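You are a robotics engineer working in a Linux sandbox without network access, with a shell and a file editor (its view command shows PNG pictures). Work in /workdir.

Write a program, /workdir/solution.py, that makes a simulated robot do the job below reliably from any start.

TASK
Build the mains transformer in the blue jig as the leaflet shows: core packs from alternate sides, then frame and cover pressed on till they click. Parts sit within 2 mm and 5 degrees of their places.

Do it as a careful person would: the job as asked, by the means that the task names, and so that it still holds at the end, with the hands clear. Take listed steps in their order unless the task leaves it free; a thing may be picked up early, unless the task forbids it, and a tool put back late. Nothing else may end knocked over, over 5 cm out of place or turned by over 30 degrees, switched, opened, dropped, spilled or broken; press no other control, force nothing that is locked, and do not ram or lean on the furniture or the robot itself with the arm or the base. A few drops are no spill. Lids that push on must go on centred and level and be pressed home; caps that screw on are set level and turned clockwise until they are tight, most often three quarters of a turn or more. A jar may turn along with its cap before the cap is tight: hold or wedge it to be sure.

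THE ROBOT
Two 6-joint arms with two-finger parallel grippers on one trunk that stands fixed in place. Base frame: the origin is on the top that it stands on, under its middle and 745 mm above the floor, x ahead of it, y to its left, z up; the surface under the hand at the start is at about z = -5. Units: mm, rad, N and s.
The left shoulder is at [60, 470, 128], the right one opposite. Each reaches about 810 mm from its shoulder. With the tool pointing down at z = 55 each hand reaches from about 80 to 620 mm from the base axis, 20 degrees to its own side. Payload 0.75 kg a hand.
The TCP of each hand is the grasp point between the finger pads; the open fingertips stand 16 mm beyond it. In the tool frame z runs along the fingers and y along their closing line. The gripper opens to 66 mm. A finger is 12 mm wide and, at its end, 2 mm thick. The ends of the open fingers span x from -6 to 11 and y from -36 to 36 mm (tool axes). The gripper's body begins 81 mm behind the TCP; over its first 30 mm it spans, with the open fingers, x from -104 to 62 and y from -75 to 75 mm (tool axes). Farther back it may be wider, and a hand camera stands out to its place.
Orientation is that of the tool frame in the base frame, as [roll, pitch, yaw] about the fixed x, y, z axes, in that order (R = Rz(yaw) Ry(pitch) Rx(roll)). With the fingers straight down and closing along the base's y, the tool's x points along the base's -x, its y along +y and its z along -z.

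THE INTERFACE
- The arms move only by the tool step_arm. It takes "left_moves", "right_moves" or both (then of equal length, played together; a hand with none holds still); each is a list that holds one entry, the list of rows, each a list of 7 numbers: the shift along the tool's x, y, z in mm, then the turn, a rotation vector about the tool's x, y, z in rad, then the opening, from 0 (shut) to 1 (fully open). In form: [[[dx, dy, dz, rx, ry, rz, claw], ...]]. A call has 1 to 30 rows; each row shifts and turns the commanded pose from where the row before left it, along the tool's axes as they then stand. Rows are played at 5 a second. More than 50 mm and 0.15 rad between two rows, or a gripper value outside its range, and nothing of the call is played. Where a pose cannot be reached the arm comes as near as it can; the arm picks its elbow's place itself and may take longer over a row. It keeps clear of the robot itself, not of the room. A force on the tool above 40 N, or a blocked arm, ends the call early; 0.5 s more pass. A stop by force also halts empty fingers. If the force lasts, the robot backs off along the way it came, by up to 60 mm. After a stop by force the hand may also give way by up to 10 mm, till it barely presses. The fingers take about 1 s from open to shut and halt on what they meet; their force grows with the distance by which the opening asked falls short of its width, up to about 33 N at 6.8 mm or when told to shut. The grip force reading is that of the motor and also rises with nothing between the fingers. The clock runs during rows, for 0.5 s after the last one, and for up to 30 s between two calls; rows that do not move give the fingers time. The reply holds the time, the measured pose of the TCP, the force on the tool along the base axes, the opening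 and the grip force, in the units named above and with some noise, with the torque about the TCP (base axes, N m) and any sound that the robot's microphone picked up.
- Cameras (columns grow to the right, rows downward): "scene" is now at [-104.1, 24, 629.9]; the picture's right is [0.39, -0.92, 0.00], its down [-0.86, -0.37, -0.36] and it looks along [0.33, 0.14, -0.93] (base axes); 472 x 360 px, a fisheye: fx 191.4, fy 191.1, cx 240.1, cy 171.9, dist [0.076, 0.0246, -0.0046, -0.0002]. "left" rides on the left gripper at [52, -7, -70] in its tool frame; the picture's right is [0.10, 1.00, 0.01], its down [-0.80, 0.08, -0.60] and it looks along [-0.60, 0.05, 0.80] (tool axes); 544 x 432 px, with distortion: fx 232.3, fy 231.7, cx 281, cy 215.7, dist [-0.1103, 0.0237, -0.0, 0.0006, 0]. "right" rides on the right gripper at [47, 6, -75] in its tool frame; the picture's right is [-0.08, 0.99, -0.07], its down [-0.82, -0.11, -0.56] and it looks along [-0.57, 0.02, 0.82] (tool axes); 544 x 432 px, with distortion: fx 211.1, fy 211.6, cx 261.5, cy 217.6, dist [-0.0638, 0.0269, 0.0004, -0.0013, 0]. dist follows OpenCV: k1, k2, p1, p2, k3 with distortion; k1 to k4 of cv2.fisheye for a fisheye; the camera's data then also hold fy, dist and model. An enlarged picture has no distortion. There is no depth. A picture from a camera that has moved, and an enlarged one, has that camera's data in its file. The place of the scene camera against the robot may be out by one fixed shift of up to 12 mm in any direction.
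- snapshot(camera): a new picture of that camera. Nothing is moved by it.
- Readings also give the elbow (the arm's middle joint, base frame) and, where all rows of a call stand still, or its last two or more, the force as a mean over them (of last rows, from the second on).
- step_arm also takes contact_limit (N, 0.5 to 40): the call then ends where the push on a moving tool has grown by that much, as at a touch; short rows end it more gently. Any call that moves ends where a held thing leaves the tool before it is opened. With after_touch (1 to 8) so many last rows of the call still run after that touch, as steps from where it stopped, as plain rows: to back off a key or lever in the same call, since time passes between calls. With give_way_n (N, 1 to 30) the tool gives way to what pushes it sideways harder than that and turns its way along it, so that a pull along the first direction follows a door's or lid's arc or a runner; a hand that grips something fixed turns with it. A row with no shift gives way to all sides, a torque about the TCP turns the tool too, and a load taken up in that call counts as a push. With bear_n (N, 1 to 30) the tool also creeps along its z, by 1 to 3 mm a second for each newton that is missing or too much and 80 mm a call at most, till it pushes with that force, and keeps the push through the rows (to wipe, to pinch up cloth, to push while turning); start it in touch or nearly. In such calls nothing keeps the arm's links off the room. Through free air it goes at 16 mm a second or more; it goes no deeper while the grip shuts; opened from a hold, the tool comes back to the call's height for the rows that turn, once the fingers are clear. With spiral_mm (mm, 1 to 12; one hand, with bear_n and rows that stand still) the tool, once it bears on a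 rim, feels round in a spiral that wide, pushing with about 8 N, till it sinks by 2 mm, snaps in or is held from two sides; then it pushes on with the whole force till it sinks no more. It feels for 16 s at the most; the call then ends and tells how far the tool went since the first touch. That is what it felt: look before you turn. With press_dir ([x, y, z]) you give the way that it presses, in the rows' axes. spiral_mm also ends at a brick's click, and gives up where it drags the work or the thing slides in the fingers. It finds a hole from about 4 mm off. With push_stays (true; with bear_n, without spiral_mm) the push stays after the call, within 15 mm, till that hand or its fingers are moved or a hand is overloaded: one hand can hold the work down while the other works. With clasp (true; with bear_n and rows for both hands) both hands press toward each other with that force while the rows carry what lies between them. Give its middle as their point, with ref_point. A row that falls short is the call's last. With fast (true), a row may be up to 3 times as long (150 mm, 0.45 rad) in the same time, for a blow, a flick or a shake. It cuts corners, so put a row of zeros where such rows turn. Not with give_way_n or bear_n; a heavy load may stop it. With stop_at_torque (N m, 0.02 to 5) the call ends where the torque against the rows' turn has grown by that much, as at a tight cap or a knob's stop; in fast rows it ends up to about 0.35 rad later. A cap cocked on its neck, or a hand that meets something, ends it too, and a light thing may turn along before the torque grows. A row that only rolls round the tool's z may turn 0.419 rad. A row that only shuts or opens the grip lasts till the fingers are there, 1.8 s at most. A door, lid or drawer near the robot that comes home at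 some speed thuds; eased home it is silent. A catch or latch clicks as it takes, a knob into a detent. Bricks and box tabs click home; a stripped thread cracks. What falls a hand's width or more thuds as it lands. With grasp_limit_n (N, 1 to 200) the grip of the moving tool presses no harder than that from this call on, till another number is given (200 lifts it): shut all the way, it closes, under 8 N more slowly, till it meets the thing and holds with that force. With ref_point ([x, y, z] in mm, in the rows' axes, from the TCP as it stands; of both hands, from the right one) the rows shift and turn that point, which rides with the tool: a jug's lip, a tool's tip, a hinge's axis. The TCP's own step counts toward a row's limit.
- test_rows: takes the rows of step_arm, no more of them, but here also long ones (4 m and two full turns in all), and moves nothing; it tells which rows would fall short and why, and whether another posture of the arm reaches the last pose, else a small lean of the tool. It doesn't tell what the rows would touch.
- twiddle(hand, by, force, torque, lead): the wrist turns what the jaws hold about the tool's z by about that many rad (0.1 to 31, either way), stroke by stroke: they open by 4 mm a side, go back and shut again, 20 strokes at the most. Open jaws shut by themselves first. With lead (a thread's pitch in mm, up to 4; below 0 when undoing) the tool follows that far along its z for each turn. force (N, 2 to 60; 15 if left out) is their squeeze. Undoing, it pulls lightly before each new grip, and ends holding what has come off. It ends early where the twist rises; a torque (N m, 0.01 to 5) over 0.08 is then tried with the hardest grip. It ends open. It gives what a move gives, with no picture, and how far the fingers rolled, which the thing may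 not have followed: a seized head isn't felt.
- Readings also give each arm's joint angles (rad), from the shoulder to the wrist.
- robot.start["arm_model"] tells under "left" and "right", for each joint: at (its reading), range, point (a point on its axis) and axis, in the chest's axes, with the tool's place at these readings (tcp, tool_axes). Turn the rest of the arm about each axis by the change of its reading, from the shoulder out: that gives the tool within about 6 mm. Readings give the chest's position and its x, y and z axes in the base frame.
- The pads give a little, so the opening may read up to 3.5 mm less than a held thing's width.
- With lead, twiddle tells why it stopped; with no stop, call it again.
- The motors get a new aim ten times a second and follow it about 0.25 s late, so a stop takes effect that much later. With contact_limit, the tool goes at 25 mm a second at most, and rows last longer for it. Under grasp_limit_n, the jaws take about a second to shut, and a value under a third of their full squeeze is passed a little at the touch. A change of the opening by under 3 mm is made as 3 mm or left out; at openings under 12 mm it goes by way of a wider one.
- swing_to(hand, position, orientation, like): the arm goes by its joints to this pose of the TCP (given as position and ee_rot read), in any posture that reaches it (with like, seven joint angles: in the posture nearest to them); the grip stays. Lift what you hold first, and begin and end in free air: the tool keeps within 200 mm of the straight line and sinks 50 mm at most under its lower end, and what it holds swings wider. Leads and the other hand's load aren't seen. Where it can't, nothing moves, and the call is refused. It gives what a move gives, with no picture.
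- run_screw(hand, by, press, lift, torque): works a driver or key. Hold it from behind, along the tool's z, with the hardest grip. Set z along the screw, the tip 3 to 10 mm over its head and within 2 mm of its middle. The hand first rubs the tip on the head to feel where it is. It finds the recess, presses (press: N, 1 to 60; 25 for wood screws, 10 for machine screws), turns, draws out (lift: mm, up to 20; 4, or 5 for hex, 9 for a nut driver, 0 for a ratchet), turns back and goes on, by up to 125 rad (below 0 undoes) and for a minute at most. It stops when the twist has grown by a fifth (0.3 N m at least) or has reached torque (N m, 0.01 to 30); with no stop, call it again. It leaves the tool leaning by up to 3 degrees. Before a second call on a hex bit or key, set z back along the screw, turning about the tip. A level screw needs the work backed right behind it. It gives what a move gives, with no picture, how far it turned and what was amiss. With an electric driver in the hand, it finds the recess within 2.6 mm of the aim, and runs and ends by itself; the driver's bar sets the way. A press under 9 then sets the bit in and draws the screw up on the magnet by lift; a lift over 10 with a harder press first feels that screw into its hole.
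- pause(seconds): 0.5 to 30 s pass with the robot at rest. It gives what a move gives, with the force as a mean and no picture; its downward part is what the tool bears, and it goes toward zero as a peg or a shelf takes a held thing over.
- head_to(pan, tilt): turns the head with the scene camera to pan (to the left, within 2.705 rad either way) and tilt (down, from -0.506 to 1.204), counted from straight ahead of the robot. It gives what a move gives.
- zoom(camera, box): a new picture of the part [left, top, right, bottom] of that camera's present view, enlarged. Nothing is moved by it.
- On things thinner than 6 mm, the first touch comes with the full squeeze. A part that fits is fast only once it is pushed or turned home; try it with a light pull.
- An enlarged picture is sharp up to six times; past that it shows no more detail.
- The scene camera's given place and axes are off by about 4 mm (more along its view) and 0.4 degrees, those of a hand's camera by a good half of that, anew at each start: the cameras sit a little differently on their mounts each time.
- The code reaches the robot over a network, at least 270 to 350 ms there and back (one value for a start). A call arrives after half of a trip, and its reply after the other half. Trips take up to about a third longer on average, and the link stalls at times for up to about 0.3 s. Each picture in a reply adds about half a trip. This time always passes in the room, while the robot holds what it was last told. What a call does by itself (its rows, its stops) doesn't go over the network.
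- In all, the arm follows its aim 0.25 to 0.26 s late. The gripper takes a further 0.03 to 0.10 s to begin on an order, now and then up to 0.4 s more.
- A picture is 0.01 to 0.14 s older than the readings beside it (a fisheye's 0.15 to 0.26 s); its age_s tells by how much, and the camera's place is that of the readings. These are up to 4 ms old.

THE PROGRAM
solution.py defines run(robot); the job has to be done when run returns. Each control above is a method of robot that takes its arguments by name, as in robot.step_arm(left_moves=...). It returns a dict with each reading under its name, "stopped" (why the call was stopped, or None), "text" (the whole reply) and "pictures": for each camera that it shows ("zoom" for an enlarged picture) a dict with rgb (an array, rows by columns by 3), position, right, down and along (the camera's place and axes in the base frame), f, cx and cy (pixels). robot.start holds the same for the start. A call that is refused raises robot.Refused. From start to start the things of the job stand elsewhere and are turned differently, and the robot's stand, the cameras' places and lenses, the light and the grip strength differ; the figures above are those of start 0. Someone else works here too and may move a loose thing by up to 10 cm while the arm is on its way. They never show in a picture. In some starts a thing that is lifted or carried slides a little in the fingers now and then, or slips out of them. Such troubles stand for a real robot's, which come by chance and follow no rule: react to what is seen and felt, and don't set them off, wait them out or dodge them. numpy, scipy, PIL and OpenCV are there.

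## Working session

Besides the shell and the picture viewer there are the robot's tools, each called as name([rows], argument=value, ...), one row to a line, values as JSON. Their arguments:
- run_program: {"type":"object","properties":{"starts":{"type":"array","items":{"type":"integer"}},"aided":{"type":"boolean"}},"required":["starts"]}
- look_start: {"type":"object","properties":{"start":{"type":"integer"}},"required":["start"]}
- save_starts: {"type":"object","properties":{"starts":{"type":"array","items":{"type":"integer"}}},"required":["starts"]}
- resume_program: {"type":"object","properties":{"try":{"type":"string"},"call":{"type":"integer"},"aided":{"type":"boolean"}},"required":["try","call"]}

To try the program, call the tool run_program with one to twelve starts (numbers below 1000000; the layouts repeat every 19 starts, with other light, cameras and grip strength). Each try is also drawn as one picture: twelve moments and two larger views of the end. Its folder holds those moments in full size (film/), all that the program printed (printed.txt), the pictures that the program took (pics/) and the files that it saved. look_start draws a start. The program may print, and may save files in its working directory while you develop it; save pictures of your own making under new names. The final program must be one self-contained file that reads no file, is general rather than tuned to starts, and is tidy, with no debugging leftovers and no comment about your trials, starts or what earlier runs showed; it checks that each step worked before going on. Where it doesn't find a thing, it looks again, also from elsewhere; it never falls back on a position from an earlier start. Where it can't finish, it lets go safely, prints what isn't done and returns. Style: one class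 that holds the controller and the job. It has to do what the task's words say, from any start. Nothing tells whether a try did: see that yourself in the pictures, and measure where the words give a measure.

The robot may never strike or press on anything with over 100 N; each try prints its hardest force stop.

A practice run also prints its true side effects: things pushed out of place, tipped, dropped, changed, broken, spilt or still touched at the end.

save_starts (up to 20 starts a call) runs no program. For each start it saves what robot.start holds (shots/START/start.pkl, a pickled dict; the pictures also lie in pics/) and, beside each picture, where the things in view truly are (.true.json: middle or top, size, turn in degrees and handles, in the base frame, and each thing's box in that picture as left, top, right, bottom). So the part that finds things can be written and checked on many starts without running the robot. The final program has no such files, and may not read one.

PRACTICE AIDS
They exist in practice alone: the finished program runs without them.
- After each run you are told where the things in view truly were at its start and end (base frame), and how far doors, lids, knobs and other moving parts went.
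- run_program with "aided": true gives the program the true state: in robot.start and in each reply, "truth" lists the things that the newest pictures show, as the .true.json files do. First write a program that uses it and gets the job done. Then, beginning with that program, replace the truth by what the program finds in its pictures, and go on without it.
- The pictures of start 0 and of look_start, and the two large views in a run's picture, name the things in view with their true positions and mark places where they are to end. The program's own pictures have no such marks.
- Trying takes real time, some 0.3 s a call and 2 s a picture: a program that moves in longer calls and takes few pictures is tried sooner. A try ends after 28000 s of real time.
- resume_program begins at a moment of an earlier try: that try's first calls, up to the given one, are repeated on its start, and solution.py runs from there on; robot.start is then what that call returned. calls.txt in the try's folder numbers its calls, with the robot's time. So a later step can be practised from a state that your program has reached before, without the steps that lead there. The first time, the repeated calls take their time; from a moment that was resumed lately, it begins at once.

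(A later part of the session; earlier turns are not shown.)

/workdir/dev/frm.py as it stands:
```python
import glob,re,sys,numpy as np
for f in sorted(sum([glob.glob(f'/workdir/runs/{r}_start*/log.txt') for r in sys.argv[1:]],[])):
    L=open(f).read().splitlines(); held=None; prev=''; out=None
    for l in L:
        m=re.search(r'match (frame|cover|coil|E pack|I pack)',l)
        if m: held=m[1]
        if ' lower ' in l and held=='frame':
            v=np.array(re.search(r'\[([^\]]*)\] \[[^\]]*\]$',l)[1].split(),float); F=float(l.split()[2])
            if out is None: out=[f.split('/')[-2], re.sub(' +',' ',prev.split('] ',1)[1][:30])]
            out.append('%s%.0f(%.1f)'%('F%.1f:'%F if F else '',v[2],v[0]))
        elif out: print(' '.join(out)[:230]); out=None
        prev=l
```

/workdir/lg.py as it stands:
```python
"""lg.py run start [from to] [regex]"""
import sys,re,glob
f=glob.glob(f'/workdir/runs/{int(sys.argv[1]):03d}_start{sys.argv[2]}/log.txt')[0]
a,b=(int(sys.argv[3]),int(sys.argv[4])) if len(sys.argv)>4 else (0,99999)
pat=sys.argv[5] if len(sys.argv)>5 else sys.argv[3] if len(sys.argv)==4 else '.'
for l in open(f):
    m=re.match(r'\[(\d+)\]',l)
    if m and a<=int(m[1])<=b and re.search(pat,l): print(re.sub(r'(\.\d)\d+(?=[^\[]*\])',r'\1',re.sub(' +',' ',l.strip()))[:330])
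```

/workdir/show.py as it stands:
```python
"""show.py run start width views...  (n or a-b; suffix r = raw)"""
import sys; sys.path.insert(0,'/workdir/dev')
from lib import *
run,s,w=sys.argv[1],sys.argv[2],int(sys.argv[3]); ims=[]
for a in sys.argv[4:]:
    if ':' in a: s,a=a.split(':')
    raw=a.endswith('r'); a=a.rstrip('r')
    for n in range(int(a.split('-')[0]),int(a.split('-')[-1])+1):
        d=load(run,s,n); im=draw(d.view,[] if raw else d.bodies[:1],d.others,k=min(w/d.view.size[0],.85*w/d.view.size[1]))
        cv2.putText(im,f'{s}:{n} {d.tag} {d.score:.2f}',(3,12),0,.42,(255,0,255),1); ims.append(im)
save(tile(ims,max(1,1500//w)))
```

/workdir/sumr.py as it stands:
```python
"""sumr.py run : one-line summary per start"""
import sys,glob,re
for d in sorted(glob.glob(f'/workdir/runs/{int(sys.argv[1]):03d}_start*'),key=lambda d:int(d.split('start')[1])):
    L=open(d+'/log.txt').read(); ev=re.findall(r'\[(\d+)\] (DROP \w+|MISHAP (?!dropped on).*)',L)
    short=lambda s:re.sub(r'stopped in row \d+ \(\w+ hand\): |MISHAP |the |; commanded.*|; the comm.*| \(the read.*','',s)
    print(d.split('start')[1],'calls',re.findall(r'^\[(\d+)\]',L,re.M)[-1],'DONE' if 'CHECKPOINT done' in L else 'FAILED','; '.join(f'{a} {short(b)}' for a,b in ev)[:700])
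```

run_program(starts=[158,159,160,161,162,163,164,165,166,167,168,169], aided=true)

```text
start 158: the program ran to its end; ended at 1854 s after 996 calls; force stops 0; side effects: none; picture: runs/049_start158/film.png
truly, at the start (base frame, mm): mains coil middle [128.0, 197.0, 29.0], turned -57.0 degrees; e-shaped core pack middle [354.0, 418.0, 16.0], turned -136.0 degrees; straight core pack middle [109.0, 21.0, 17.0], turned -20.0 degrees; e-shaped core pack middle [290.0, 365.0, 16.0], turned 57.0 degrees; straight core pack middle [80.0, -59.0, 17.0], turned -20.0 degrees; e-shaped core pack middle [417.0, 353.0, 16.0], turned -136.0 degrees; straight core pack middle [163.0, 2.0, 17.0], turned -20.0 degrees; e-shaped core pack middle [355.0, 293.0, 16.0], turned -136.0 degrees; straight core pack middle [133.0, -78.0, 17.0], turned -20.0 degrees; clamp frame middle [-48.0, 150.0, 18.0], turned 2.0 degrees; terminal cover middle [289.0, -110.0, 7.0], turned -115.0 degrees; leaflet middle [442.0, 133.0, 136.0], turned -126.0 degrees; long pack rest middle [356.0, 357.0, 6.0], turned -136.0 degrees; short pack rest middle [121.0, -28.0, 6.0], turned -110.0 degrees
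truly, at the end (base frame, mm): mains coil middle [232.0, 180.0, 52.0], turned 56.0 degrees; e-shaped core pack middle [235.0, 184.0, 53.0], turned -125.0 degrees; e-shaped core pack middle [235.0, 184.0, 36.0], turned -124.0 degrees; e-shaped core pack middle [229.0, 176.0, 61.0], turned 56.0 degrees; e-shaped core pack middle [229.0, 176.0, 44.0], turned 56.0 degrees; clamp frame middle [232.0, 180.0, 50.0], turned -124.0 degrees; terminal cover middle [232.0, 180.0, 84.0], turned -125.0 degrees; long pack rest middle [356.0, 357.0, 6.0], turned -136.0 degrees; leaflet middle [442.0, 133.0, 136.0], turned -126.0 degrees
Mishap in step 9: no hand can take the I pack.
The transformer is built; the frame and the cover have clicked.

start 159: the program ran to its end; ended at 2689 s after 849 calls; force stops 0; side effects: none; picture: runs/049_start159/film.png
truly, at the start (base frame, mm): mains coil middle [121.0, 87.0, 18.0], turned 62.0 degrees; e-shaped core pack middle [-48.0, -262.0, 8.0], turned 72.0 degrees; straight core pack middle [286.0, 81.0, 8.0], turned -145.0 degrees; e-shaped core pack middle [-31.0, -180.0, 8.0], turned -7.0 degrees; straight core pack middle [360.0, 128.0, 8.0], turned 66.0 degrees; e-shaped core pack middle [-147.0, -231.0, 8.0], turned -8.0 degrees; straight core pack middle [257.0, 116.0, 8.0], turned 124.0 degrees; e-shaped core pack middle [-107.0, -153.0, 8.0], turned 72.0 degrees; straight core pack middle [329.0, 164.0, 8.0], turned 124.0 degrees; clamp frame middle [73.0, 144.0, 8.0], turned -169.0 degrees; terminal cover middle [216.0, 252.0, -2.0], turned -64.0 degrees; short pack rest middle [309.0, 116.0, -2.0], turned 34.0 degrees
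truly, at the end (base frame, mm): mains coil middle [83.0, -50.0, 38.0], turned 60.0 degrees; e-shaped core pack middle [-48.0, -262.0, 8.0], turned 72.0 degrees; straight core pack middle [286.0, 81.0, 8.0], turned -145.0 degrees; e-shaped core pack middle [81.0, -55.0, 23.0], turned 60.0 degrees; straight core pack middle [360.0, 128.0, 8.0], turned 66.0 degrees; e-shaped core pack middle [-147.0, -231.0, 8.0], turned -8.0 degrees; straight core pack middle [257.0, 116.0, 8.0], turned 124.0 degrees; e-shaped core pack middle [-107.0, -153.0, 8.0], turned 72.0 degrees; straight core pack middle [329.0, 164.0, 8.0], turned 124.0 degrees; clamp frame middle [73.0, 144.0, 8.0], turned -169.0 degrees; terminal cover middle [216.0, 252.0, -2.0], turned -64.0 degrees
Mishap in step 3: the fingers did not close on the I pack.
Mishap in step 3: there is no free way for the arm.
Mishap in step 3: no hand can take the I pack.
Stopped, as too many tries have failed.  Not done: I pack, E pack, I pack, E pack, I pack, E pack, I pack, frame, cover.

start 160: the program ran to its end; ended at 2181 s after 981 calls; force stops 0; side effects: none; picture: runs/049_start160/film.png
truly, at the start (base frame, mm): mains coil middle [242.0, 180.0, 20.0], turned 170.0 degrees; e-shaped core pack middle [-198.0, -282.0, 10.0], turned 167.0 degrees; straight core pack middle [252.0, -94.0, 10.0], turned 154.0 degrees; e-shaped core pack middle [-123.0, -226.0, 10.0], turned 28.0 degrees; straight core pack middle [303.0, -22.0, 10.0], turned -41.0 degrees; e-shaped core pack middle [-241.0, -187.0, 10.0], turned 28.0 degrees; straight core pack middle [202.0, -69.0, 10.0], turned 154.0 degrees; e-shaped core pack middle [-178.0, -130.0, 10.0], turned 123.0 degrees; straight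 core pack middle [238.0, 7.0, 10.0], turned 154.0 degrees; clamp frame middle [59.0, -284.0, 10.0], turned 61.0 degrees; terminal cover middle [138.0, -131.0, 0.0], turned 141.0 degrees; short pack rest middle [245.0, -44.0, -1.0], turned 64.0 degrees
truly, at the end (base frame, mm): mains coil middle [34.0, -99.0, 40.0], turned -135.0 degrees; straight core pack middle [22.0, -112.0, 33.0], turned 45.0 degrees; e-shaped core pack middle [37.0, -96.0, 48.0], turned -136.0 degrees; straight core pack middle [46.0, -86.0, 25.0], turned 45.0 degrees; straight core pack middle [22.0, -112.0, 48.0], turned 45.0 degrees; straight core pack middle [46.0, -86.0, 41.0], turned -135.0 degrees; clamp frame middle [34.0, -99.0, 39.0], turned 45.0 degrees; terminal cover middle [34.0, -99.0, 69.0], turned -136.0 degrees
Mishap in step 2: stopped in row 11 (right hand): the held thing left the tool; the commanded pose is now the measured one.
Mishap in step 4: stopped in row 6 (right hand): the held thing left the tool; the commanded pose is now the measured one.
The transformer is built; the frame and the cover have clicked.

start 161: the program ran to its end; ended at 1509 s after 770 calls; force stops 0; side effects: none; picture: runs/049_start161/film.png
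truly, at the start (base frame, mm): mains coil middle [218.0, -64.0, 29.0], turned 39.0 degrees; e-shaped core pack middle [7.0, 141.0, 17.0], turned 45.0 degrees; straight core pack middle [84.0, -248.0, 17.0], turned -64.0 degrees; e-shaped core pack middle [70.0, 205.0, 17.0], turned 45.0 degrees; straight core pack middle [8.0, -285.0, 17.0], turned -64.0 degrees; e-shaped core pack middle [-71.0, 209.0, 17.0], turned -43.0 degrees; straight core pack middle [108.0, -298.0, 17.0], turned -64.0 degrees; e-shaped core pack middle [14.0, 268.0, 17.0], turned -71.0 degrees; straight core pack middle [43.0, -343.0, 17.0], turned -64.0 degrees; clamp frame middle [285.0, -134.0, 18.0], turned 4.0 degrees; terminal cover middle [128.0, 149.0, 7.0], turned -37.0 degrees; short pack rest middle [58.0, -291.0, 6.0], turned -154.0 degrees
truly, at the end (base frame, mm): mains coil middle [135.0, -84.0, 52.0], turned 88.0 degrees; e-shaped core pack middle [135.0, -79.0, 61.0], turned -92.0 degrees; clamp frame middle [135.0, -84.0, 50.0], turned -92.0 degrees; terminal cover middle [135.0, -84.0, 84.0], turned 88.0 degrees; short pack rest middle [58.0, -291.0, 6.0], turned -154.0 degrees
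The transformer is built; the frame and the cover have clicked.

start 162: the program ran to its end; ended at 1542 s after 792 calls; force stops 0; side effects: none; picture: runs/049_start162/film.png
truly, at the start (base frame, mm): mains coil middle [177.0, 154.0, 21.0], turned 106.0 degrees; e-shaped core pack middle [-87.0, -244.0, 9.0], turned 46.0 degrees; straight core pack middle [247.0, -12.0, 9.0], turned 139.0 degrees; e-shaped core pack middle [-29.0, -184.0, 9.0], turned 46.0 degrees; straight core pack middle [315.0, 55.0, 9.0], turned -120.0 degrees; e-shaped core pack middle [-143.0, -187.0, 9.0], turned 82.0 degrees; straight core pack middle [211.0, 18.0, 9.0], turned 65.0 degrees; e-shaped core pack middle [-108.0, -110.0, 9.0], turned -85.0 degrees; straight core pack middle [260.0, 93.0, 9.0], turned 139.0 degrees; clamp frame middle [364.0, -50.0, 10.0], turned 118.0 degrees; terminal cover middle [258.0, 195.0, -1.0], turned 140.0 degrees; short pack rest middle [253.0, 40.0, -2.0], turned 49.0 degrees
truly, at the end (base frame, mm): e-shaped core pack middle [88.0, -87.0, 52.0], turned -136.0 degrees; straight core pack middle [98.0, -77.0, 44.0], turned 44.0 degrees; straight core pack middle [71.0, -104.0, 52.0], turned -136.0 degrees; clamp frame middle [84.0, -91.0, 42.0], turned 45.0 degrees; terminal cover middle [84.0, -91.0, 74.0], turned -135.0 degrees
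Mishap in step 4: stopped in row 20 (right hand): the held thing left the tool; the commanded pose is now the measured one.
The transformer is built; the frame and the cover have clicked.

start 163: the program ran to its end; ended at 1514 s after 787 calls; force stops 0; side effects: none; picture: runs/049_start163/film.png
truly, at the start (base frame, mm): mains coil middle [282.0, 81.0, 23.0], turned 26.0 degrees; e-shaped core pack middle [42.0, -344.0, 13.0], turned 78.0 degrees; straight core pack middle [60.0, 175.0, 13.0], turned 20.0 degrees; e-shaped core pack middle [60.0, -256.0, 13.0], turned 78.0 degrees; e-shaped core pack middle [-50.0, -325.0, 13.0], turned 78.0 degrees; straight core pack middle [7.0, 219.0, 13.0], turned 145.0 degrees; e-shaped core pack middle [-32.0, -238.0, 13.0], turned 78.0 degrees; straight core pack middle [57.0, 291.0, 13.0], turned 145.0 degrees; clamp frame middle [308.0, -66.0, 13.0], turned -176.0 degrees; terminal cover middle [172.0, 97.0, 3.0], turned -129.0 degrees; short pack rest middle [56.0, 238.0, 3.0], turned 55.0 degrees
truly, at the end (base frame, mm): mains coil middle [149.0, -82.0, 43.0], turned -96.0 degrees; e-shaped core pack middle [149.0, -78.0, 51.0], turned -96.0 degrees; straight core pack middle [146.0, -99.0, 51.0], turned 84.0 degrees; clamp frame middle [149.0, -82.0, 41.0], turned 84.0 degrees; terminal cover middle [149.0, -82.0, 71.0], turned -96.0 degrees
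The transformer is built; the frame and the cover have clicked.

start 164: the program ran to its end; ended at 1411 s after 765 calls; force stops 0; side effects: none; picture: runs/049_start164/film.png
truly, at the start (base frame, mm): mains coil middle [333.0, 210.0, 25.0], turned -122.0 degrees; e-shaped core pack middle [132.0, -299.0, 13.0], turned -128.0 degrees; straight core pack middle [156.0, 174.0, 13.0], turned -179.0 degrees; e-shaped core pack middle [155.0, -213.0, 13.0], turned 75.0 degrees; straight core pack middle [155.0, 259.0, 13.0], turned -179.0 degrees; e-shaped core pack middle [69.0, -275.0, 13.0], turned -18.0 degrees; straight core pack middle [88.0, 169.0, 13.0], turned -32.0 degrees; e-shaped core pack middle [68.0, -198.0, 13.0], turned -122.0 degrees; straight core pack middle [98.0, 258.0, 13.0], turned -179.0 degrees; clamp frame middle [227.0, 18.0, 14.0], turned -10.0 degrees; terminal cover middle [225.0, 442.0, 3.0], turned -164.0 degrees; short pack rest middle [127.0, 216.0, 2.0], turned 91.0 degrees; long pack rest middle [98.0, -245.0, 2.0], turned 75.0 degrees
truly, at the end (base frame, mm): mains coil middle [100.0, 24.0, 47.0], turned -104.0 degrees; e-shaped core pack middle [101.0, 28.0, 56.0], turned -104.0 degrees; straight core pack middle [94.0, 6.0, 56.0], turned -104.0 degrees; clamp frame middle [100.0, 24.0, 45.0], turned -104.0 degrees; terminal cover middle [100.0, 24.0, 78.0], turned 76.0 degrees; long pack rest middle [98.0, -245.0, 2.0], turned 75.0 degrees; short pack rest middle [127.0, 216.0, 2.0], turned 91.0 degrees
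The transformer is built; the frame and the cover have clicked.

start 165: the program ran to its end; ended at 1760 s after 933 calls; force stops 0; side effects: none; picture: runs/049_start165/film.png
truly, at the start (base frame, mm): mains coil middle [152.0, -140.0, 19.0], turned -115.0 degrees; e-shaped core pack middle [-44.0, -331.0, 8.0], turned 53.0 degrees; straight core pack middle [154.0, 22.0, 8.0], turned 133.0 degrees; e-shaped core pack middle [8.0, -262.0, 8.0], turned -158.0 degrees; straight core pack middle [220.0, 82.0, 8.0], turned 133.0 degrees; e-shaped core pack middle [-102.0, -287.0, 8.0], turned -143.0 degrees; straight core pack middle [114.0, 66.0, 8.0], turned 133.0 degrees; e-shaped core pack middle [-70.0, -209.0, 8.0], turned -90.0 degrees; straight core pack middle [179.0, 126.0, 8.0], turned 133.0 degrees; clamp frame middle [347.0, 42.0, 8.0], turned -61.0 degrees; terminal cover middle [251.0, 230.0, -2.0], turned -46.0 degrees; short pack rest middle [167.0, 74.0, -3.0], turned 43.0 degrees
truly, at the end (base frame, mm): mains coil middle [82.0, -89.0, 40.0], turned -136.0 degrees; e-shaped core pack middle [85.0, -86.0, 49.0], turned -136.0 degrees; straight core pack middle [95.0, -76.0, 41.0], turned 44.0 degrees; straight core pack middle [69.0, -101.0, 33.0], turned 44.0 degrees; e-shaped core pack middle [79.0, -92.0, 41.0], turned 44.0 degrees; straight core pack middle [69.0, -101.0, 49.0], turned 44.0 degrees; clamp frame middle [82.0, -89.0, 38.0], turned 44.0 degrees; terminal cover middle [82.0, -89.0, 70.0], turned -136.0 degrees
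Mishap in step 10: the frame would not go home.
Mishap in step 10: the frame would not go home.
The transformer is built; the frame and the cover have clicked.

start 166: the program ran to its end; ended at 1506 s after 785 calls; force stops 0; side effects: none; picture: runs/049_start166/film.png
truly, at the start (base frame, mm): mains coil middle [103.0, -195.0, 27.0], turned -75.0 degrees; e-shaped core pack middle [-167.0, -257.0, 16.0], turned 44.0 degrees; straight core pack middle [268.0, 3.0, 15.0], turned 148.0 degrees; e-shaped core pack middle [-103.0, -196.0, 16.0], turned -136.0 degrees; straight core pack middle [329.0, 68.0, 15.0], turned 27.0 degrees; e-shaped core pack middle [-238.0, -178.0, 16.0], turned 46.0 degrees; straight core pack middle [221.0, 33.0, 15.0], turned 148.0 degrees; e-shaped core pack middle [-167.0, -129.0, 16.0], turned 44.0 degrees; straight core pack middle [270.0, 98.0, 15.0], turned 154.0 degrees; clamp frame middle [187.0, 108.0, 16.0], turned -43.0 degrees; terminal cover middle [289.0, 200.0, 6.0], turned 70.0 degrees; short pack rest middle [267.0, 54.0, 5.0], turned 58.0 degrees
truly, at the end (base frame, mm): mains coil middle [34.0, -106.0, 49.0], turned -127.0 degrees; straight core pack middle [24.0, -121.0, 41.0], turned 53.0 degrees; straight core pack middle [45.0, -91.0, 49.0], turned 53.0 degrees; e-shaped core pack middle [37.0, -102.0, 58.0], turned -127.0 degrees; straight core pack middle [46.0, -92.0, 33.0], turned -127.0 degrees; straight core pack middle [23.0, -122.0, 58.0], turned 53.0 degrees; clamp frame middle [34.0, -106.0, 47.0], turned 53.0 degrees; terminal cover middle [34.0, -106.0, 79.0], turned -127.0 degrees
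The transformer is built; the frame and the cover have clicked.

start 167: the program ran to its end; ended at 2716 s after 905 calls; force stops 0; side effects: none; picture: runs/049_start167/film.png
truly, at the start (base frame, mm): mains coil middle [227.0, 75.0, 25.0], turned 95.0 degrees; e-shaped core pack middle [183.0, 349.0, 14.0], turned -160.0 degrees; straight core pack middle [80.0, -243.0, 14.0], turned -138.0 degrees; e-shaped core pack middle [104.0, 320.0, 14.0], turned -160.0 degrees; straight core pack middle [159.0, -251.0, 14.0], turned 76.0 degrees; e-shaped core pack middle [212.0, 266.0, 14.0], turned -160.0 degrees; straight core pack middle [90.0, -176.0, 14.0], turned 76.0 degrees; e-shaped core pack middle [133.0, 237.0, 14.0], turned -160.0 degrees; straight core pack middle [173.0, -197.0, 14.0], turned 76.0 degrees; clamp frame middle [209.0, -55.0, 14.0], turned 111.0 degrees; terminal cover middle [105.0, 153.0, 4.0], turned -104.0 degrees; short pack rest middle [125.0, -214.0, 3.0], turned -14.0 degrees; long pack rest middle [160.0, 294.0, 3.0], turned -160.0 degrees
truly, at the end (base frame, mm): mains coil middle [233.0, -5.0, 10.0], turned 17.0 degrees; e-shaped core pack middle [183.0, 349.0, 14.0], turned -160.0 degrees; straight core pack middle [80.0, -243.0, 14.0], turned -138.0 degrees; e-shaped core pack middle [104.0, 320.0, 14.0], turned -160.0 degrees; straight core pack middle [159.0, -251.0, 14.0], turned 76.0 degrees; e-shaped core pack middle [212.0, 266.0, 14.0], turned -160.0 degrees; straight core pack middle [90.0, -176.0, 14.0], turned 76.0 degrees; e-shaped core pack middle [133.0, 237.0, 14.0], turned -160.0 degrees; straight core pack middle [173.0, -197.0, 14.0], turned 76.0 degrees; clamp frame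 middle [210.0, -62.0, 14.0], turned 102.0 degrees; terminal cover middle [105.0, 153.0, 4.0], turned -104.0 degrees; long pack rest middle [160.0, 294.0, 3.0], turned -160.0 degrees; short pack rest middle [125.0, -214.0, 3.0], turned -14.0 degrees
Mishap in step 1: stopped in row 10 (left hand): the held thing left the tool; the commanded pose is now the measured one.
Stopped, as no coil can be found.  Not done: coil, E pack, I pack, E pack, I pack, E pack, I pack, E pack, I pack, frame, cover.

start 168: the program ran to its end; ended at 1432 s after 779 calls; force stops 0; side effects: none; picture: runs/049_start168/film.png
truly, at the start (base frame, mm): mains coil middle [172.0, -187.0, 17.0], turned 173.0 degrees; e-shaped core pack middle [-131.0, -292.0, 8.0], turned -117.0 degrees; straight core pack middle [325.0, 118.0, 8.0], turned 144.0 degrees; e-shaped core pack middle [-57.0, -228.0, 8.0], turned 134.0 degrees; straight core pack middle [377.0, 190.0, 8.0], turned 144.0 degrees; e-shaped core pack middle [-189.0, -256.0, 8.0], turned 61.0 degrees; straight core pack middle [277.0, 153.0, 8.0], turned 144.0 degrees; e-shaped core pack middle [-160.0, -182.0, 8.0], turned -120.0 degrees; straight core pack middle [330.0, 225.0, 8.0], turned 144.0 degrees; clamp frame middle [199.0, 109.0, 7.0], turned 147.0 degrees; terminal cover middle [113.0, 49.0, -2.0], turned 116.0 degrees; short pack rest middle [327.0, 171.0, -3.0], turned 54.0 degrees
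truly, at the end (base frame, mm): mains coil middle [98.0, -85.0, 37.0], turned 49.0 degrees; straight core pack middle [88.0, -98.0, 30.0], turned -131.0 degrees; e-shaped core pack middle [95.0, -88.0, 22.0], turned 49.0 degrees; straight core pack middle [110.0, -73.0, 22.0], turned 49.0 degrees; e-shaped core pack middle [101.0, -82.0, 45.0], turned -131.0 degrees; straight core pack middle [87.0, -98.0, 45.0], turned -131.0 degrees; e-shaped core pack middle [95.0, -88.0, 37.0], turned 50.0 degrees; straight core pack middle [109.0, -73.0, 37.0], turned 50.0 degrees; clamp frame middle [98.0, -85.0, 35.0], turned -130.0 degrees; terminal cover middle [98.0, -85.0, 65.0], turned 50.0 degrees; short pack rest middle [327.0, 171.0, -3.0], turned 54.0 degrees
Mishap in step 10: the frame would not go home.
The transformer is built; the frame and the cover have clicked.

start 169: the program ran to its end; ended at 1515 s after 748 calls; force stops 0; side effects: none; picture: runs/049_start169/film.png
truly, at the start (base frame, mm): mains coil middle [380.0, -76.0, 25.0], turned 86.0 degrees; e-shaped core pack middle [-7.0, -332.0, 14.0], turned -68.0 degrees; straight core pack middle [154.0, 70.0, 14.0], turned 135.0 degrees; e-shaped core pack middle [17.0, -244.0, 14.0], turned -153.0 degrees; straight core pack middle [217.0, 132.0, 14.0], turned 135.0 degrees; e-shaped core pack middle [-109.0, -294.0, 14.0], turned 71.0 degrees; straight core pack middle [112.0, 112.0, 14.0], turned 135.0 degrees; e-shaped core pack middle [-81.0, -211.0, 14.0], turned 71.0 degrees; straight core pack middle [175.0, 174.0, 14.0], turned 135.0 degrees; clamp frame middle [342.0, 118.0, 14.0], turned -94.0 degrees; terminal cover middle [92.0, -10.0, 4.0], turned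 135.0 degrees; short pack rest middle [164.0, 122.0, 3.0], turned 45.0 degrees
truly, at the end (base frame, mm): mains coil middle [103.0, -143.0, 47.0], turned 58.0 degrees; e-shaped core pack middle [106.0, -138.0, 56.0], turned -122.0 degrees; straight core pack middle [92.0, -158.0, 56.0], turned 58.0 degrees; clamp frame middle [103.0, -143.0, 46.0], turned -122.0 degrees; terminal cover middle [103.0, -143.0, 78.0], turned -122.0 degrees
Mishap in step 5: stopped in row 7 (right hand): the held thing left the tool; the commanded pose is now the measured one.
The transformer is built; the frame and the cover have clicked.
```

```bash
cd /workdir; python sumr.py 49; python lg.py 049 159 140 260 'plan|match I|found|MISHAP|settle|closed' | cut -c1-110 | head -60
```

```text
158 calls 995 DONE 716 no hand can take I pack
159 calls 846 FAILED 257 fingers did not close on I pack; 399 there is no free way for arm; 724 no hand can take I pack
160 calls 979 DONE 134 held thing left tool; 284 held thing left tool
161 calls 768 DONE 
162 calls 790 DONE 241 held thing left tool
163 calls 786 DONE 
164 calls 763 DONE 
165 calls 932 DONE 684 frame would not go home; 716 frame would not go home
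166 calls 783 DONE 
167 calls 902 FAILED 97 held thing left tool
168 calls 778 DONE 691 frame would not go home
169 calls 747 DONE 293 held thing left tool
[143] settle 0 [-0.5 0.2 -0.1 -0.0 0.0 -0.2] None
[153] settle 6 [ 0.0 0.3 -0.3 0.2 -0.0 0.0] None
[155] settle 1 [-0.4 -0.0 -0.4 0.2 0.2 -0.0] (0, 0, -0.1)
[156] settle 0 [-0.4 -0.8 -0.0 0.0 0.2 -0.1 ] (0, 0, -0.3)
[164] settle 0 [-0.1 0.2 -0.7 -0.0 0.2 -0.2] (0, 0, -0.3)
[175] plan 2.151 left [ 76.2 121.8 -9.1] [-0.9 0. -0.2 ] 15 None
[181] V63 match I pack 0.953 [ 3.4 -15.9 -4.0 0. -0.0 -0.1]
[195] found I pack 0.886 [-60.4 139.1 -0.2] 161.817 [0.2 0.3 0.9 ]
[195] found I pack 0.846 [57.5 66.5 23.6] -29.096 [0.1 0.6 0.7]
[195] found I pack 0.790 [70.6 53.7 26.7] -68.155 [0.0 0.6 0.7]
[195] found I pack 0.666 [41.8 53.3 7.6] -2.614 [0.0 0.5 0.8]
[196] plan 6.995 left [73.2 54.4 24.0] [-0. -0.7 0.6] 25 [215. -35. -9.1]
[200] V67 match I pack 0.289 [ -5.3 -15.7 -9.0 2.5 -8.4 4.8]
[221] plan 7.229 left [59.0 68.4 20.8] [-0. -0.7 0.6] 27 [215. -35. -9.1]
[225] V72 match I pack 0.209 [ 14.2 -31.6 -12.3 -1.7 -6.7 3.6]
[246] plan 12.943 left [42.2 55.5 4.5] [ 0. 0.3 -0.9] 13 [212.3 -37.6 16.2]
[250] V77 match I pack 0.651 [-23.8 12.6 2.5 1.8 -3.8 0.1]
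[250] V78 match I pack 0.690 [-1.2 0.8 0.3 -0.0 0.0 0.0]
[250] V79 match I pack 0.691 [-0.9 -0.8 -1. 0.6 -0.0 0.0]
[254] V80 match I pack 0.690 [-0.4 1.4 -2.6 0.2 -1.8 -1.8]
[255] settle 1 [-0.1 -0.5 1.0 0.0 -0.0 -0.0] None
[256] settle 0 [-0.3 0.2 0.3 0.1 0.1 0.0] None
[257] closed 0.000 8.479 25.800 [ 0.0 0.6 -0.0]
[257] MISHAP the fingers did not close on the I pack
[259] plan 11.983 left [19.4 65.3 5.1] [-0. -0.2 0.9] 16 [211.2 -35. 16.2]
```

```bash
cd /workdir && python lg.py 049 167 60 200 'plan|match|found|MISHAP|closed|scan|TXT' | cut -c1-130 | head -50
```

```text
[60] V20 scan 0.269
[63] V21 scan 0.750
[66] V22 scan 0.581
[67] V23 scan 0.491
[67] found cover 0.988 [109.0 149.3 3.7 ] 76.556 [-0. 0. 1.]
[67] found frame 0.900 [217.8 -47.4 14.3] 111.428 [-0. 0. 1.]
[67] found E pack 0.864 [216.4 262.9 13.9] -160.325 [ 0. -0. 1.]
[67] found E pack 0.750 [192.1 341.3 13.9] -159.961 [-0. -0. 1.]
[67] found E pack 0.730 [136.2 234.5 13.9] -159.282 [-0. -0. 1.]
[67] found coil 0.670 [232.1 70.5 23.2] 97.722 [ 0. -0. 1.]
[67] found E pack 0.663 [112.3 313.1 13.9] -159.531 [-0. -0. 1.]
[67] found I pack 0.889 [ 180.7 -191.4 13.9] 76.069 [-0. 0. 1.]
[67] found I pack 0.838 [ 167.1 -246.9 13.9] 76.420 [-0. 0. 1.]
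[67] found I pack 0.834 [ 97.7 -171.3 13.9] 74.422 [ 0. -0. 1.]
[67] found I pack 0.621 [ 89.0 -239.3 13.9] 42.051 [-0. -0. 1.]
[72] V24 scan 0.809
[72] found E pack 0.809 [182.4 351.5 13.9] -159.643 [ 0. -0. 1.]
[72] found E pack 0.796 [133.3 240.1 13.9] -159.724 [0. 0. 1.]
[72] found E pack 0.764 [103.2 322.4 13.9] -159.753 [-0. 0. 1.]
[72] found E pack 0.716 [212.6 268.9 13.9] -160.444 [ 0. -0. 1.]
[72] V25 scan 0.582
[76] V26 scan 0.589
[81] V27 scan 0.864
[81] found I pack 0.864 [ 164.5 -250.9 13.9] 76.775 [ 0. -0. 1.]
[81] found I pack 0.747 [ 178.4 -194.7 13.9] 75.616 [-0. -0. 1.]
[81] found I pack 0.650 [ 93.7 -174.7 13.9] 79.263 [-0. -0. 1.]
[81] found I pack 0.630 [ 84.7 -242.7 13.9] 40.729 [0. 0. 1.]
[81] V28 scan 0.817
[81] found short rest 0.817 [ 129.1 -212.9 3.0] 166.425 [0. 0. 1.]
[82] plan 0.200 left [232.1 70.5 -3.5] [-0. 1. -0.] 45 None
[87] V29 match coil 0.938 [-2.3 7.5 -0.4 0.0 -0.3 -2.7]
[87] V30 match coil 0.940 [ 0.5 0.3 0.0 0.0 -0.1 -0.2 ]
[87] V31 match coil 0.454 [ 1.7 0.3 -0.8 -0.0 0.1 -0.1]
[91] V32 match coil 0.904 [ 0. 0.1 -0.4 -0.0 -0. 0. ]
[93] closed 25.800 26.633 33.000 [ 0.1 -1.1 0.9]
[96] V33 match coil 0.885 [ 0.4 0.1 1.2 -0.3 0.1 -0.0]
[97] TXT step_arm ['stopped in row 10 (left hand): the held thing left the tool; the commanded pose is now the measured one']
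[97] MISHAP stopped in row 10 (left hand): the held thing left the tool; the commanded pose is now the measured one
[103] V34 scan 0.802
[107] V35 scan 0.272
[113] V36 scan 0.287
[117] V37 scan 0.766
[122] V38 scan 0.200
[123] V39 scan 0.134
[126] V40 scan 0.153
[129] V41 scan 0.781
[130] V42 scan 0.197
[133] V43 scan 0.747
[134] V44 scan 0.721
[137] V45 scan 0.472
```

```bash
cd /workdir && python lg.py 049 159 50 100 'found|scan' | cut -c1-110 | tail -24; python show.py 049 167 500 34 37 41 159:63 26 27 28 64 66
```

```text
[68] V23 scan 0.539
[68] found cover 0.965 [215.8 260.7 -2.4] 115.307 [-0. 0. 1.]
[68] found frame 0.817 [ 67.9 150.4 7.4] 11.202 [0. 0. 1.]
[68] found E pack 0.808 [-108.2 -160.6 8.1 ] 72.485 [ 0. -0. 1.]
[68] found E pack 0.766 [-148.8 -239.9 8.1 ] -7.571 [ 0. -0. 1.]
[68] found E pack 0.766 [ -31.4 -180.9 8.1 ] -6.824 [-0. -0. 1.]
[68] found E pack 0.736 [ -47.9 -271.5 8.1 ] 71.380 [0. 0. 1.]
[68] found coil 0.714 [117.4 90.9 15.7] 60.867 [0. 0. 1.]
[68] found I pack 0.924 [ 96.0 158.9 -5.4 ] 10.812 [-0. -0. 1.]
[68] found I pack 0.890 [366.6 134.1 8.1 ] 65.913 [0. 0. 1.]
[68] found I pack 0.820 [335.3 170.4 8.1 ] 122.225 [0. 0. 1.]
[68] found I pack 0.781 [260.3 121.5 8.1 ] 125.128 [-0. 0. 1.]
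[73] V24 scan 0.796
[73] found E pack 0.796 [ -28.6 -181.3 8.1 ] -7.315 [ 0. -0. 1.]
[73] found E pack 0.765 [-143.2 -232.7 8.1 ] -7.807 [0. 0. 1.]
[73] found E pack 0.716 [ -44.6 -263.3 8.1 ] 73.279 [ 0. -0. 1.]
[73] found E pack 0.613 [-104.9 -154.5 8.1 ] 74.561 [ 0. -0. 1.]
[73] V25 scan 0.738
[73] found long rest 0.738 [ -75.5 -211.2 -2.5] 72.800 [-0. -0. 1.]
[78] V26 scan 0.665
[78] found I pack 0.649 [ 76.2 121.8 -5.4 ] 101.606 [0. 0. 1.]
[78] V27 scan 0.094
[82] V28 scan 0.575
[82] V29 scan 0.085
```

View /workdir/pics/m.png

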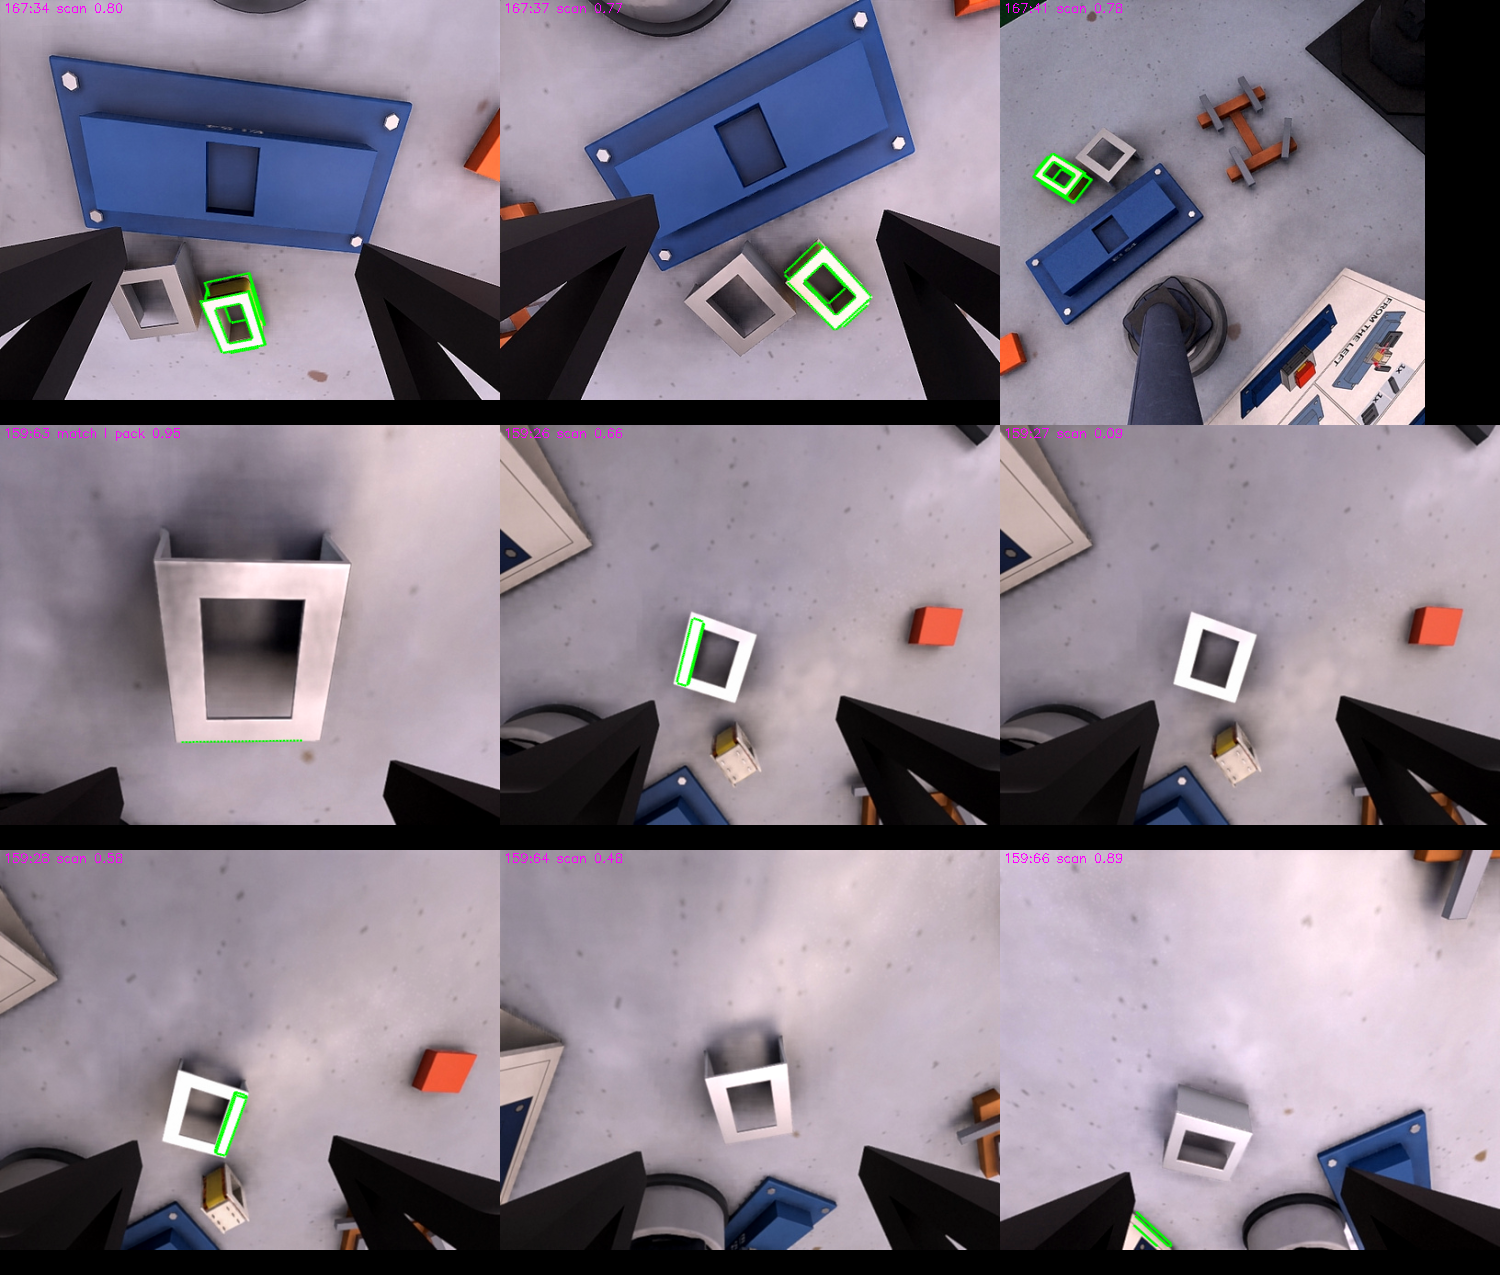

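```bash
cd /workdir && python dev/frm.py 049 | grep -v berth | sed 's/settle[^]]*-\?0 \(3[0-9]\|2[0-9]\)(/\1(/' | cut -c1-230; python lg.py 049 165 'TRUE|pinched' | tail -9 | cut -c1-260;  python lg.py 049 158 690 790 'plan|match I|found|MISHAP|closed|berth' | cut -c1-110; python show.py 049 165 500 $(python lg.py 049 165 675 716 'match jig' | sed 's/.*V\([0-9]*\) .*/\1r/' | sed -n '1p;$p') 168:$(python lg.py 049 168 680 691 'match jig' | sed 's/.*V\([0-9]*\) .*/\1r/' | tail -1)
```

```text
049_start158 33(-0.6) 29(-0.1) 24(-0.2) 19(-0.3) 15(0.0) 10(-0.5) 4(-0.3) 1(0.1)
049_start160 29(0.7) 25(-0.6) 20(-0.5) 16(-0.5) 12(-0.2) 8(-0.1) 3(-0.7) F0.2:1(-0.5)
049_start161 33(0.0) 29(-0.9) 24(0.6) 19(0.2) 15(0.2) 10(0.0) 6(-0.1) 2(-0.1)
049_start162 33(0.3) 29(0.8) 24(1.0) 19(0.1) 15(0.6) 11(-0.0) 7(0.2) 1(-0.6)
049_start163 30(-0.8) 25(-0.4) 21(0.8) 17(0.8) 14(1.0) 11(0.8) 7(0.8) 3(0.1) F0.2:1(0.1)
049_start164 33(-0.0) 28(-0.7) 24(-0.7) 21(0.7) 17(0.7) 13(0.8) 8(0.5) 3(0.1) F0.2:1(0.7)
049_start165 30(0.6) 25(-1.0) 21(-0.3) 16(-0.8) 12(-0.5) 7(-0.5) F0.2:7(-0.1) F0.6:7(0.2) F1.0:7(0.1) F1.5:7(0.2) F2.3:7(0.1) F3.2:7(0.2) F4.4:7(0.2) F6.0:7(-0.0) F8.0:7(0.1)
049_start165 31(-0.5) 26(-0.3) 21(-0.0) 16(0.5) 12(0.1) 7(-0.4) F0.2:6(1.0) F0.6:7(0.8) F1.0:7(0.6) F1.5:7(0.1) F2.3:7(0.5) F3.2:7(0.6) F4.4:7(0.3) F6.0:7(0.7) F8.0:7(0.8)
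049_start165 31(-0.4) 26(-0.5) 20(-0.8) 15(-0.2) 10(-0.4) 5(-0.2) 1(-0.1)
049_start166 32(1.0) 26(0.7) 22(0.1) 16(0.2) 11(-0.7) 6(-0.8) 0(-1.2)
049_start168 28(-0.3) 22(-0.4) 16(0.1) 11(0.3) 5(0.7) F0.2:4(0.9) F0.6:4(0.9) F1.0:4(0.8) F1.5:4(0.8) F2.3:3(1.0) F3.2:3(0.9) F4.4:3(0.8) F6.0:3(1.0) F8.0:3(1.1)
049_start168 29(-0.7) 24(-0.2) 19(-0.0) 14(-0.1) 10(0.3) 6(0.5) 1(0.6)
049_start169 32(-0.9) 27(0.3) 21(0.1) 16(-0.7) 11(-0.4) 6(-0.2) 1(0.3)
[504] TRUE ma 83,-89,40 y-137 t0 | st 97,-75,25 y-144 t0 | e- 86,-86,33 y-136 t0 | st 96,-77,41 y43 t0 | e- 78,-94,25 y42 t0 | st 69,-102,33 y44 t0 | e- 79,-93,41 y43 t0
[572] TRUE ma 82,-90,40 y-136 t0 | e- 86,-87,49 y-137 t0 | st 97,-75,25 y-144 t0 | e- 85,-87,33 y-136 t0 | st 95,-77,41 y43 t0 | e- 78,-94,25 y42 t0 | st 69,-102,33 y44 t0 | e- 79,-94,41 y43 t0
[618] TRUE ma 82,-90,40 y-136 t0 | e- 86,-87,49 y-137 t0 | st 97,-75,25 y-144 t0 | e- 85,-87,33 y-136 t0 | st 95,-77,41 y43 t0 | e- 78,-94,25 y42 t0 | st 69,-102,33 y44 t0 | e- 79,-94,41 y43 t0 | st 68,-103,49 y44 t0
[742] pinched 44.122 [ 0.0 0.2 -0.6]
[756] pinched 44.422 [ 0.5 -0.0 0.1]
[768] pinched 44.422 [-0.3 0.2 0.9]
[781] pinched 44.421 [ 0.2 -0.1 0.4]
[849] TRUE ma 82,-89,40 y-136 t0 | e- 85,-86,49 y-136 t0 | st 95,-76,25 y-136 t0 | e- 85,-85,33 y-136 t0 | st 95,-76,41 y44 t0 | e- 79,-92,25 y44 t0 | st 69,-101,33 y44 t0 | e- 79,-92,41 y44 t0 | st 68,-101,49 y44 t0 | cl 82,-89,38 y44 t0
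[932] TRUE ma 82,-89,40 y-136 t0 | e- 85,-86,49 y-136 t0 | st 95,-76,25 y-136 t0 | e- 85,-85,33 y-136 t0 | st 95,-76,41 y44 t0 | e- 79,-92,25 y44 t0 | st 69,-101,33 y44 t0 | e- 79,-92,41 y44 t0 | st 69,-101,49 y44 t0 | cl 82,-89,38 y44 t0 | te 82,-89,70 y-136 
[714] found I pack 0.706 [-159.2 399.0 2.6] 0.056 [-0. 0. 1.]
[716] MISHAP no hand can take the I pack
[716] plan 4.317 left [-159.2 399.0 -1.6] [ 0.9 -0. 0.2 ] 20 None
[721] V241 match I pack 0.527 [-0.9 29.4 -3.5 -0.0 -0.1 -0.3]
[739] found I pack 0.680 [-157.7 399.9 15.1] 179.096 [0. 0. 1.]
[740] plan 0.911 left [-157.7 399.9 10.8] [-0.9 0. 0.2 ] 6 None
[744] V246 match I pack 0.471 [-1.4 -1.0 -0.1 -0. 0.1 0.7]
```

View /workdir/pics/m.png

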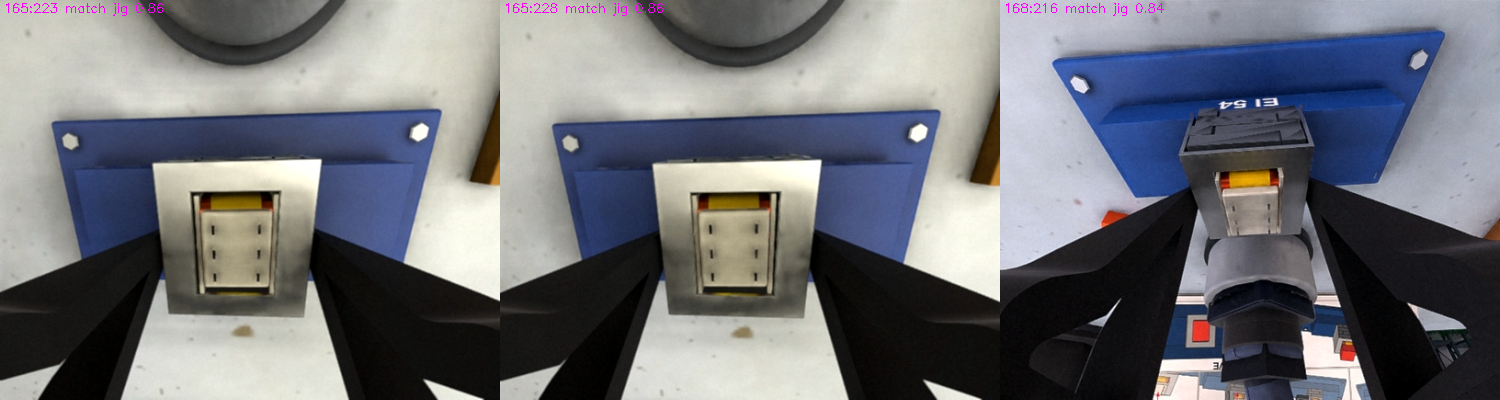

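```bash
cd /workdir && python lg.py 049 158 60 110 'found (I|sh)' | cut -c1-110; python lg.py 049 158 560 900 'plan|match I|found|MISHAP|closed|berth|scan 0.[6-9]' | cut -c1-110 | head -50
```

```text
[66] found I pack 0.907 [-21.2 163. 2.0] 2.040 [-0. 0. 1.]
[66] found I pack 0.765 [108.2 19.7 15.5] 159.258 [-0. -0. 1.]
[66] found I pack 0.760 [163.3 -0.2 15.5] 160.486 [-0. -0. 1.]
[66] found I pack 0.746 [125.1 -82.7 15.5] 160.638 [-0. -0. 1.]
[568] V186 match I pack 0.916 [ 0.0 0.0 -0.0 0.5 -0.4 -0.0]
[578] V191 match I pack 0.924 [-0.3 0.0 -0.5 -0.0 0.1 0.0]
[589] plan 0.000 left [418.6 355.8 11.2] [-1. 0. -0.] 30 None
[593] V197 match I pack 0.374 [-0.8 -0.0 -1.0 0.0 -0.0 -0.3]
[600] closed 57.400 58.110 32.600 [-0.7 -0.4 0.3]
[642] plan 0.000 left [433.1 370.1 11.3] [-1. 0. -0.] 20 None
[646] V215 match I pack 0.409 [-14.6 -14.1 -16.1 0. -0.0 1.6]
[660] V218 scan 0.858
[660] found I pack 0.858 [504.0 352.2 38.9 ] -115.864 [-0.1 0.5 0.8]
[661] plan 4.935 left [506.4 351.6 35.3] [-0. -1. 0.1] 30 [ 83.7 268. -2.1]
[665] V219 match I pack 0.624 [ -0.8 1.9 -15.8 -2.7 -4.0 -0.5]
[665] V220 match I pack 0.691 [ 2.0 -0.6 -0.7 -0.4 -1.3 -0.0]
[665] V221 match I pack 0.615 [-0.9 0.7 1.8 -1.3 -7.5 -0.0]
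[665] plan 12.833 left [504.9 353.7 20.6] [-0. -1. 0.1] 28 [ 83.7 268. -2.1]
[669] V222 match I pack 0.582 [ 3.8 -0.6 -4.3 -0.3 -1.8 0.8]
[669] V223 match I pack 0.592 [ 0.2 0.0 -0.2 -0.3 -1.3 -0.0]
[669] V224 match I pack 0.503 [-3.0 1.3 2.6 -1.4 -8.8 -0.1]
[682] V227 scan 0.646
[686] V228 scan 0.666
[692] V230 scan 0.634
[698] V232 scan 0.792
[713] V239 scan 0.706
[714] V240 scan 0.883
[714] found I pack 0.706 [-159.2 399.0 2.6] 0.056 [-0. 0. 1.]
[716] MISHAP no hand can take the I pack
[716] plan 4.317 left [-159.2 399.0 -1.6] [ 0.9 -0. 0.2 ] 20 None
[721] V241 match I pack 0.527 [-0.9 29.4 -3.5 -0.0 -0.1 -0.3]
[730] V243 scan 0.617
[739] V245 scan 0.805
[739] found I pack 0.680 [-157.7 399.9 15.1] 179.096 [0. 0. 1.]
[740] plan 0.911 left [-157.7 399.9 10.8] [-0.9 0. 0.2 ] 6 None
[744] V246 match I pack 0.471 [-1.4 -1.0 -0.1 -0. 0.1 0.7]
[754] V248 scan 0.613
[764] V250 scan 0.835
[771] V252 scan 0.644
[777] V254 scan 0.705
[792] V261 scan 0.638
[793] V262 scan 0.864
[793] found I pack 0.683 [ 70.2 -63.0 16.1] 160.663 [-0. -0. 1.]
[795] plan 0.344 left [ 70.2 -63.0 11.8] [-0.9 0. 0.2 ] 8 None
[800] V263 match I pack 0.863 [ 9.8 6.9 0.9 0.1 0.2 -1.1]
[800] V264 match I pack 0.873 [ 0.5 0.0 0.0 0.0 0.1 -0.0]
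[800] V265 match I pack 0.686 [ 0.4 -0.0 0.5 0.0 0.0 1.0]
[804] V266 match I pack 0.919 [-0.2 0.0 -0.5 -0.0 -0.0 0.0]
[806] closed 57.000 58.105 32.800 [-0.1 -0.6 1.9]
[809] V267 match I pack 0.931 [ 0.8 -0.3 0.7 0.0 0.0 -0.0]
[812] V268 match I pack 0.951 [ 0.0 0.1 -0.1 0.4 -0.0 0.1]
[817] V270 match I pack 0.949 [ 0.1 0.1 0.4 -0.1 -0.1 0.0]
[828] V272 match I pack 0.947 [-0.1 -0.1 -0.2 -0.8 0.4 0.0]
[838] V274 match I pack 0.898 [ 0.0 0.0 -0.4 0.0 -0.0 -0.0]
```

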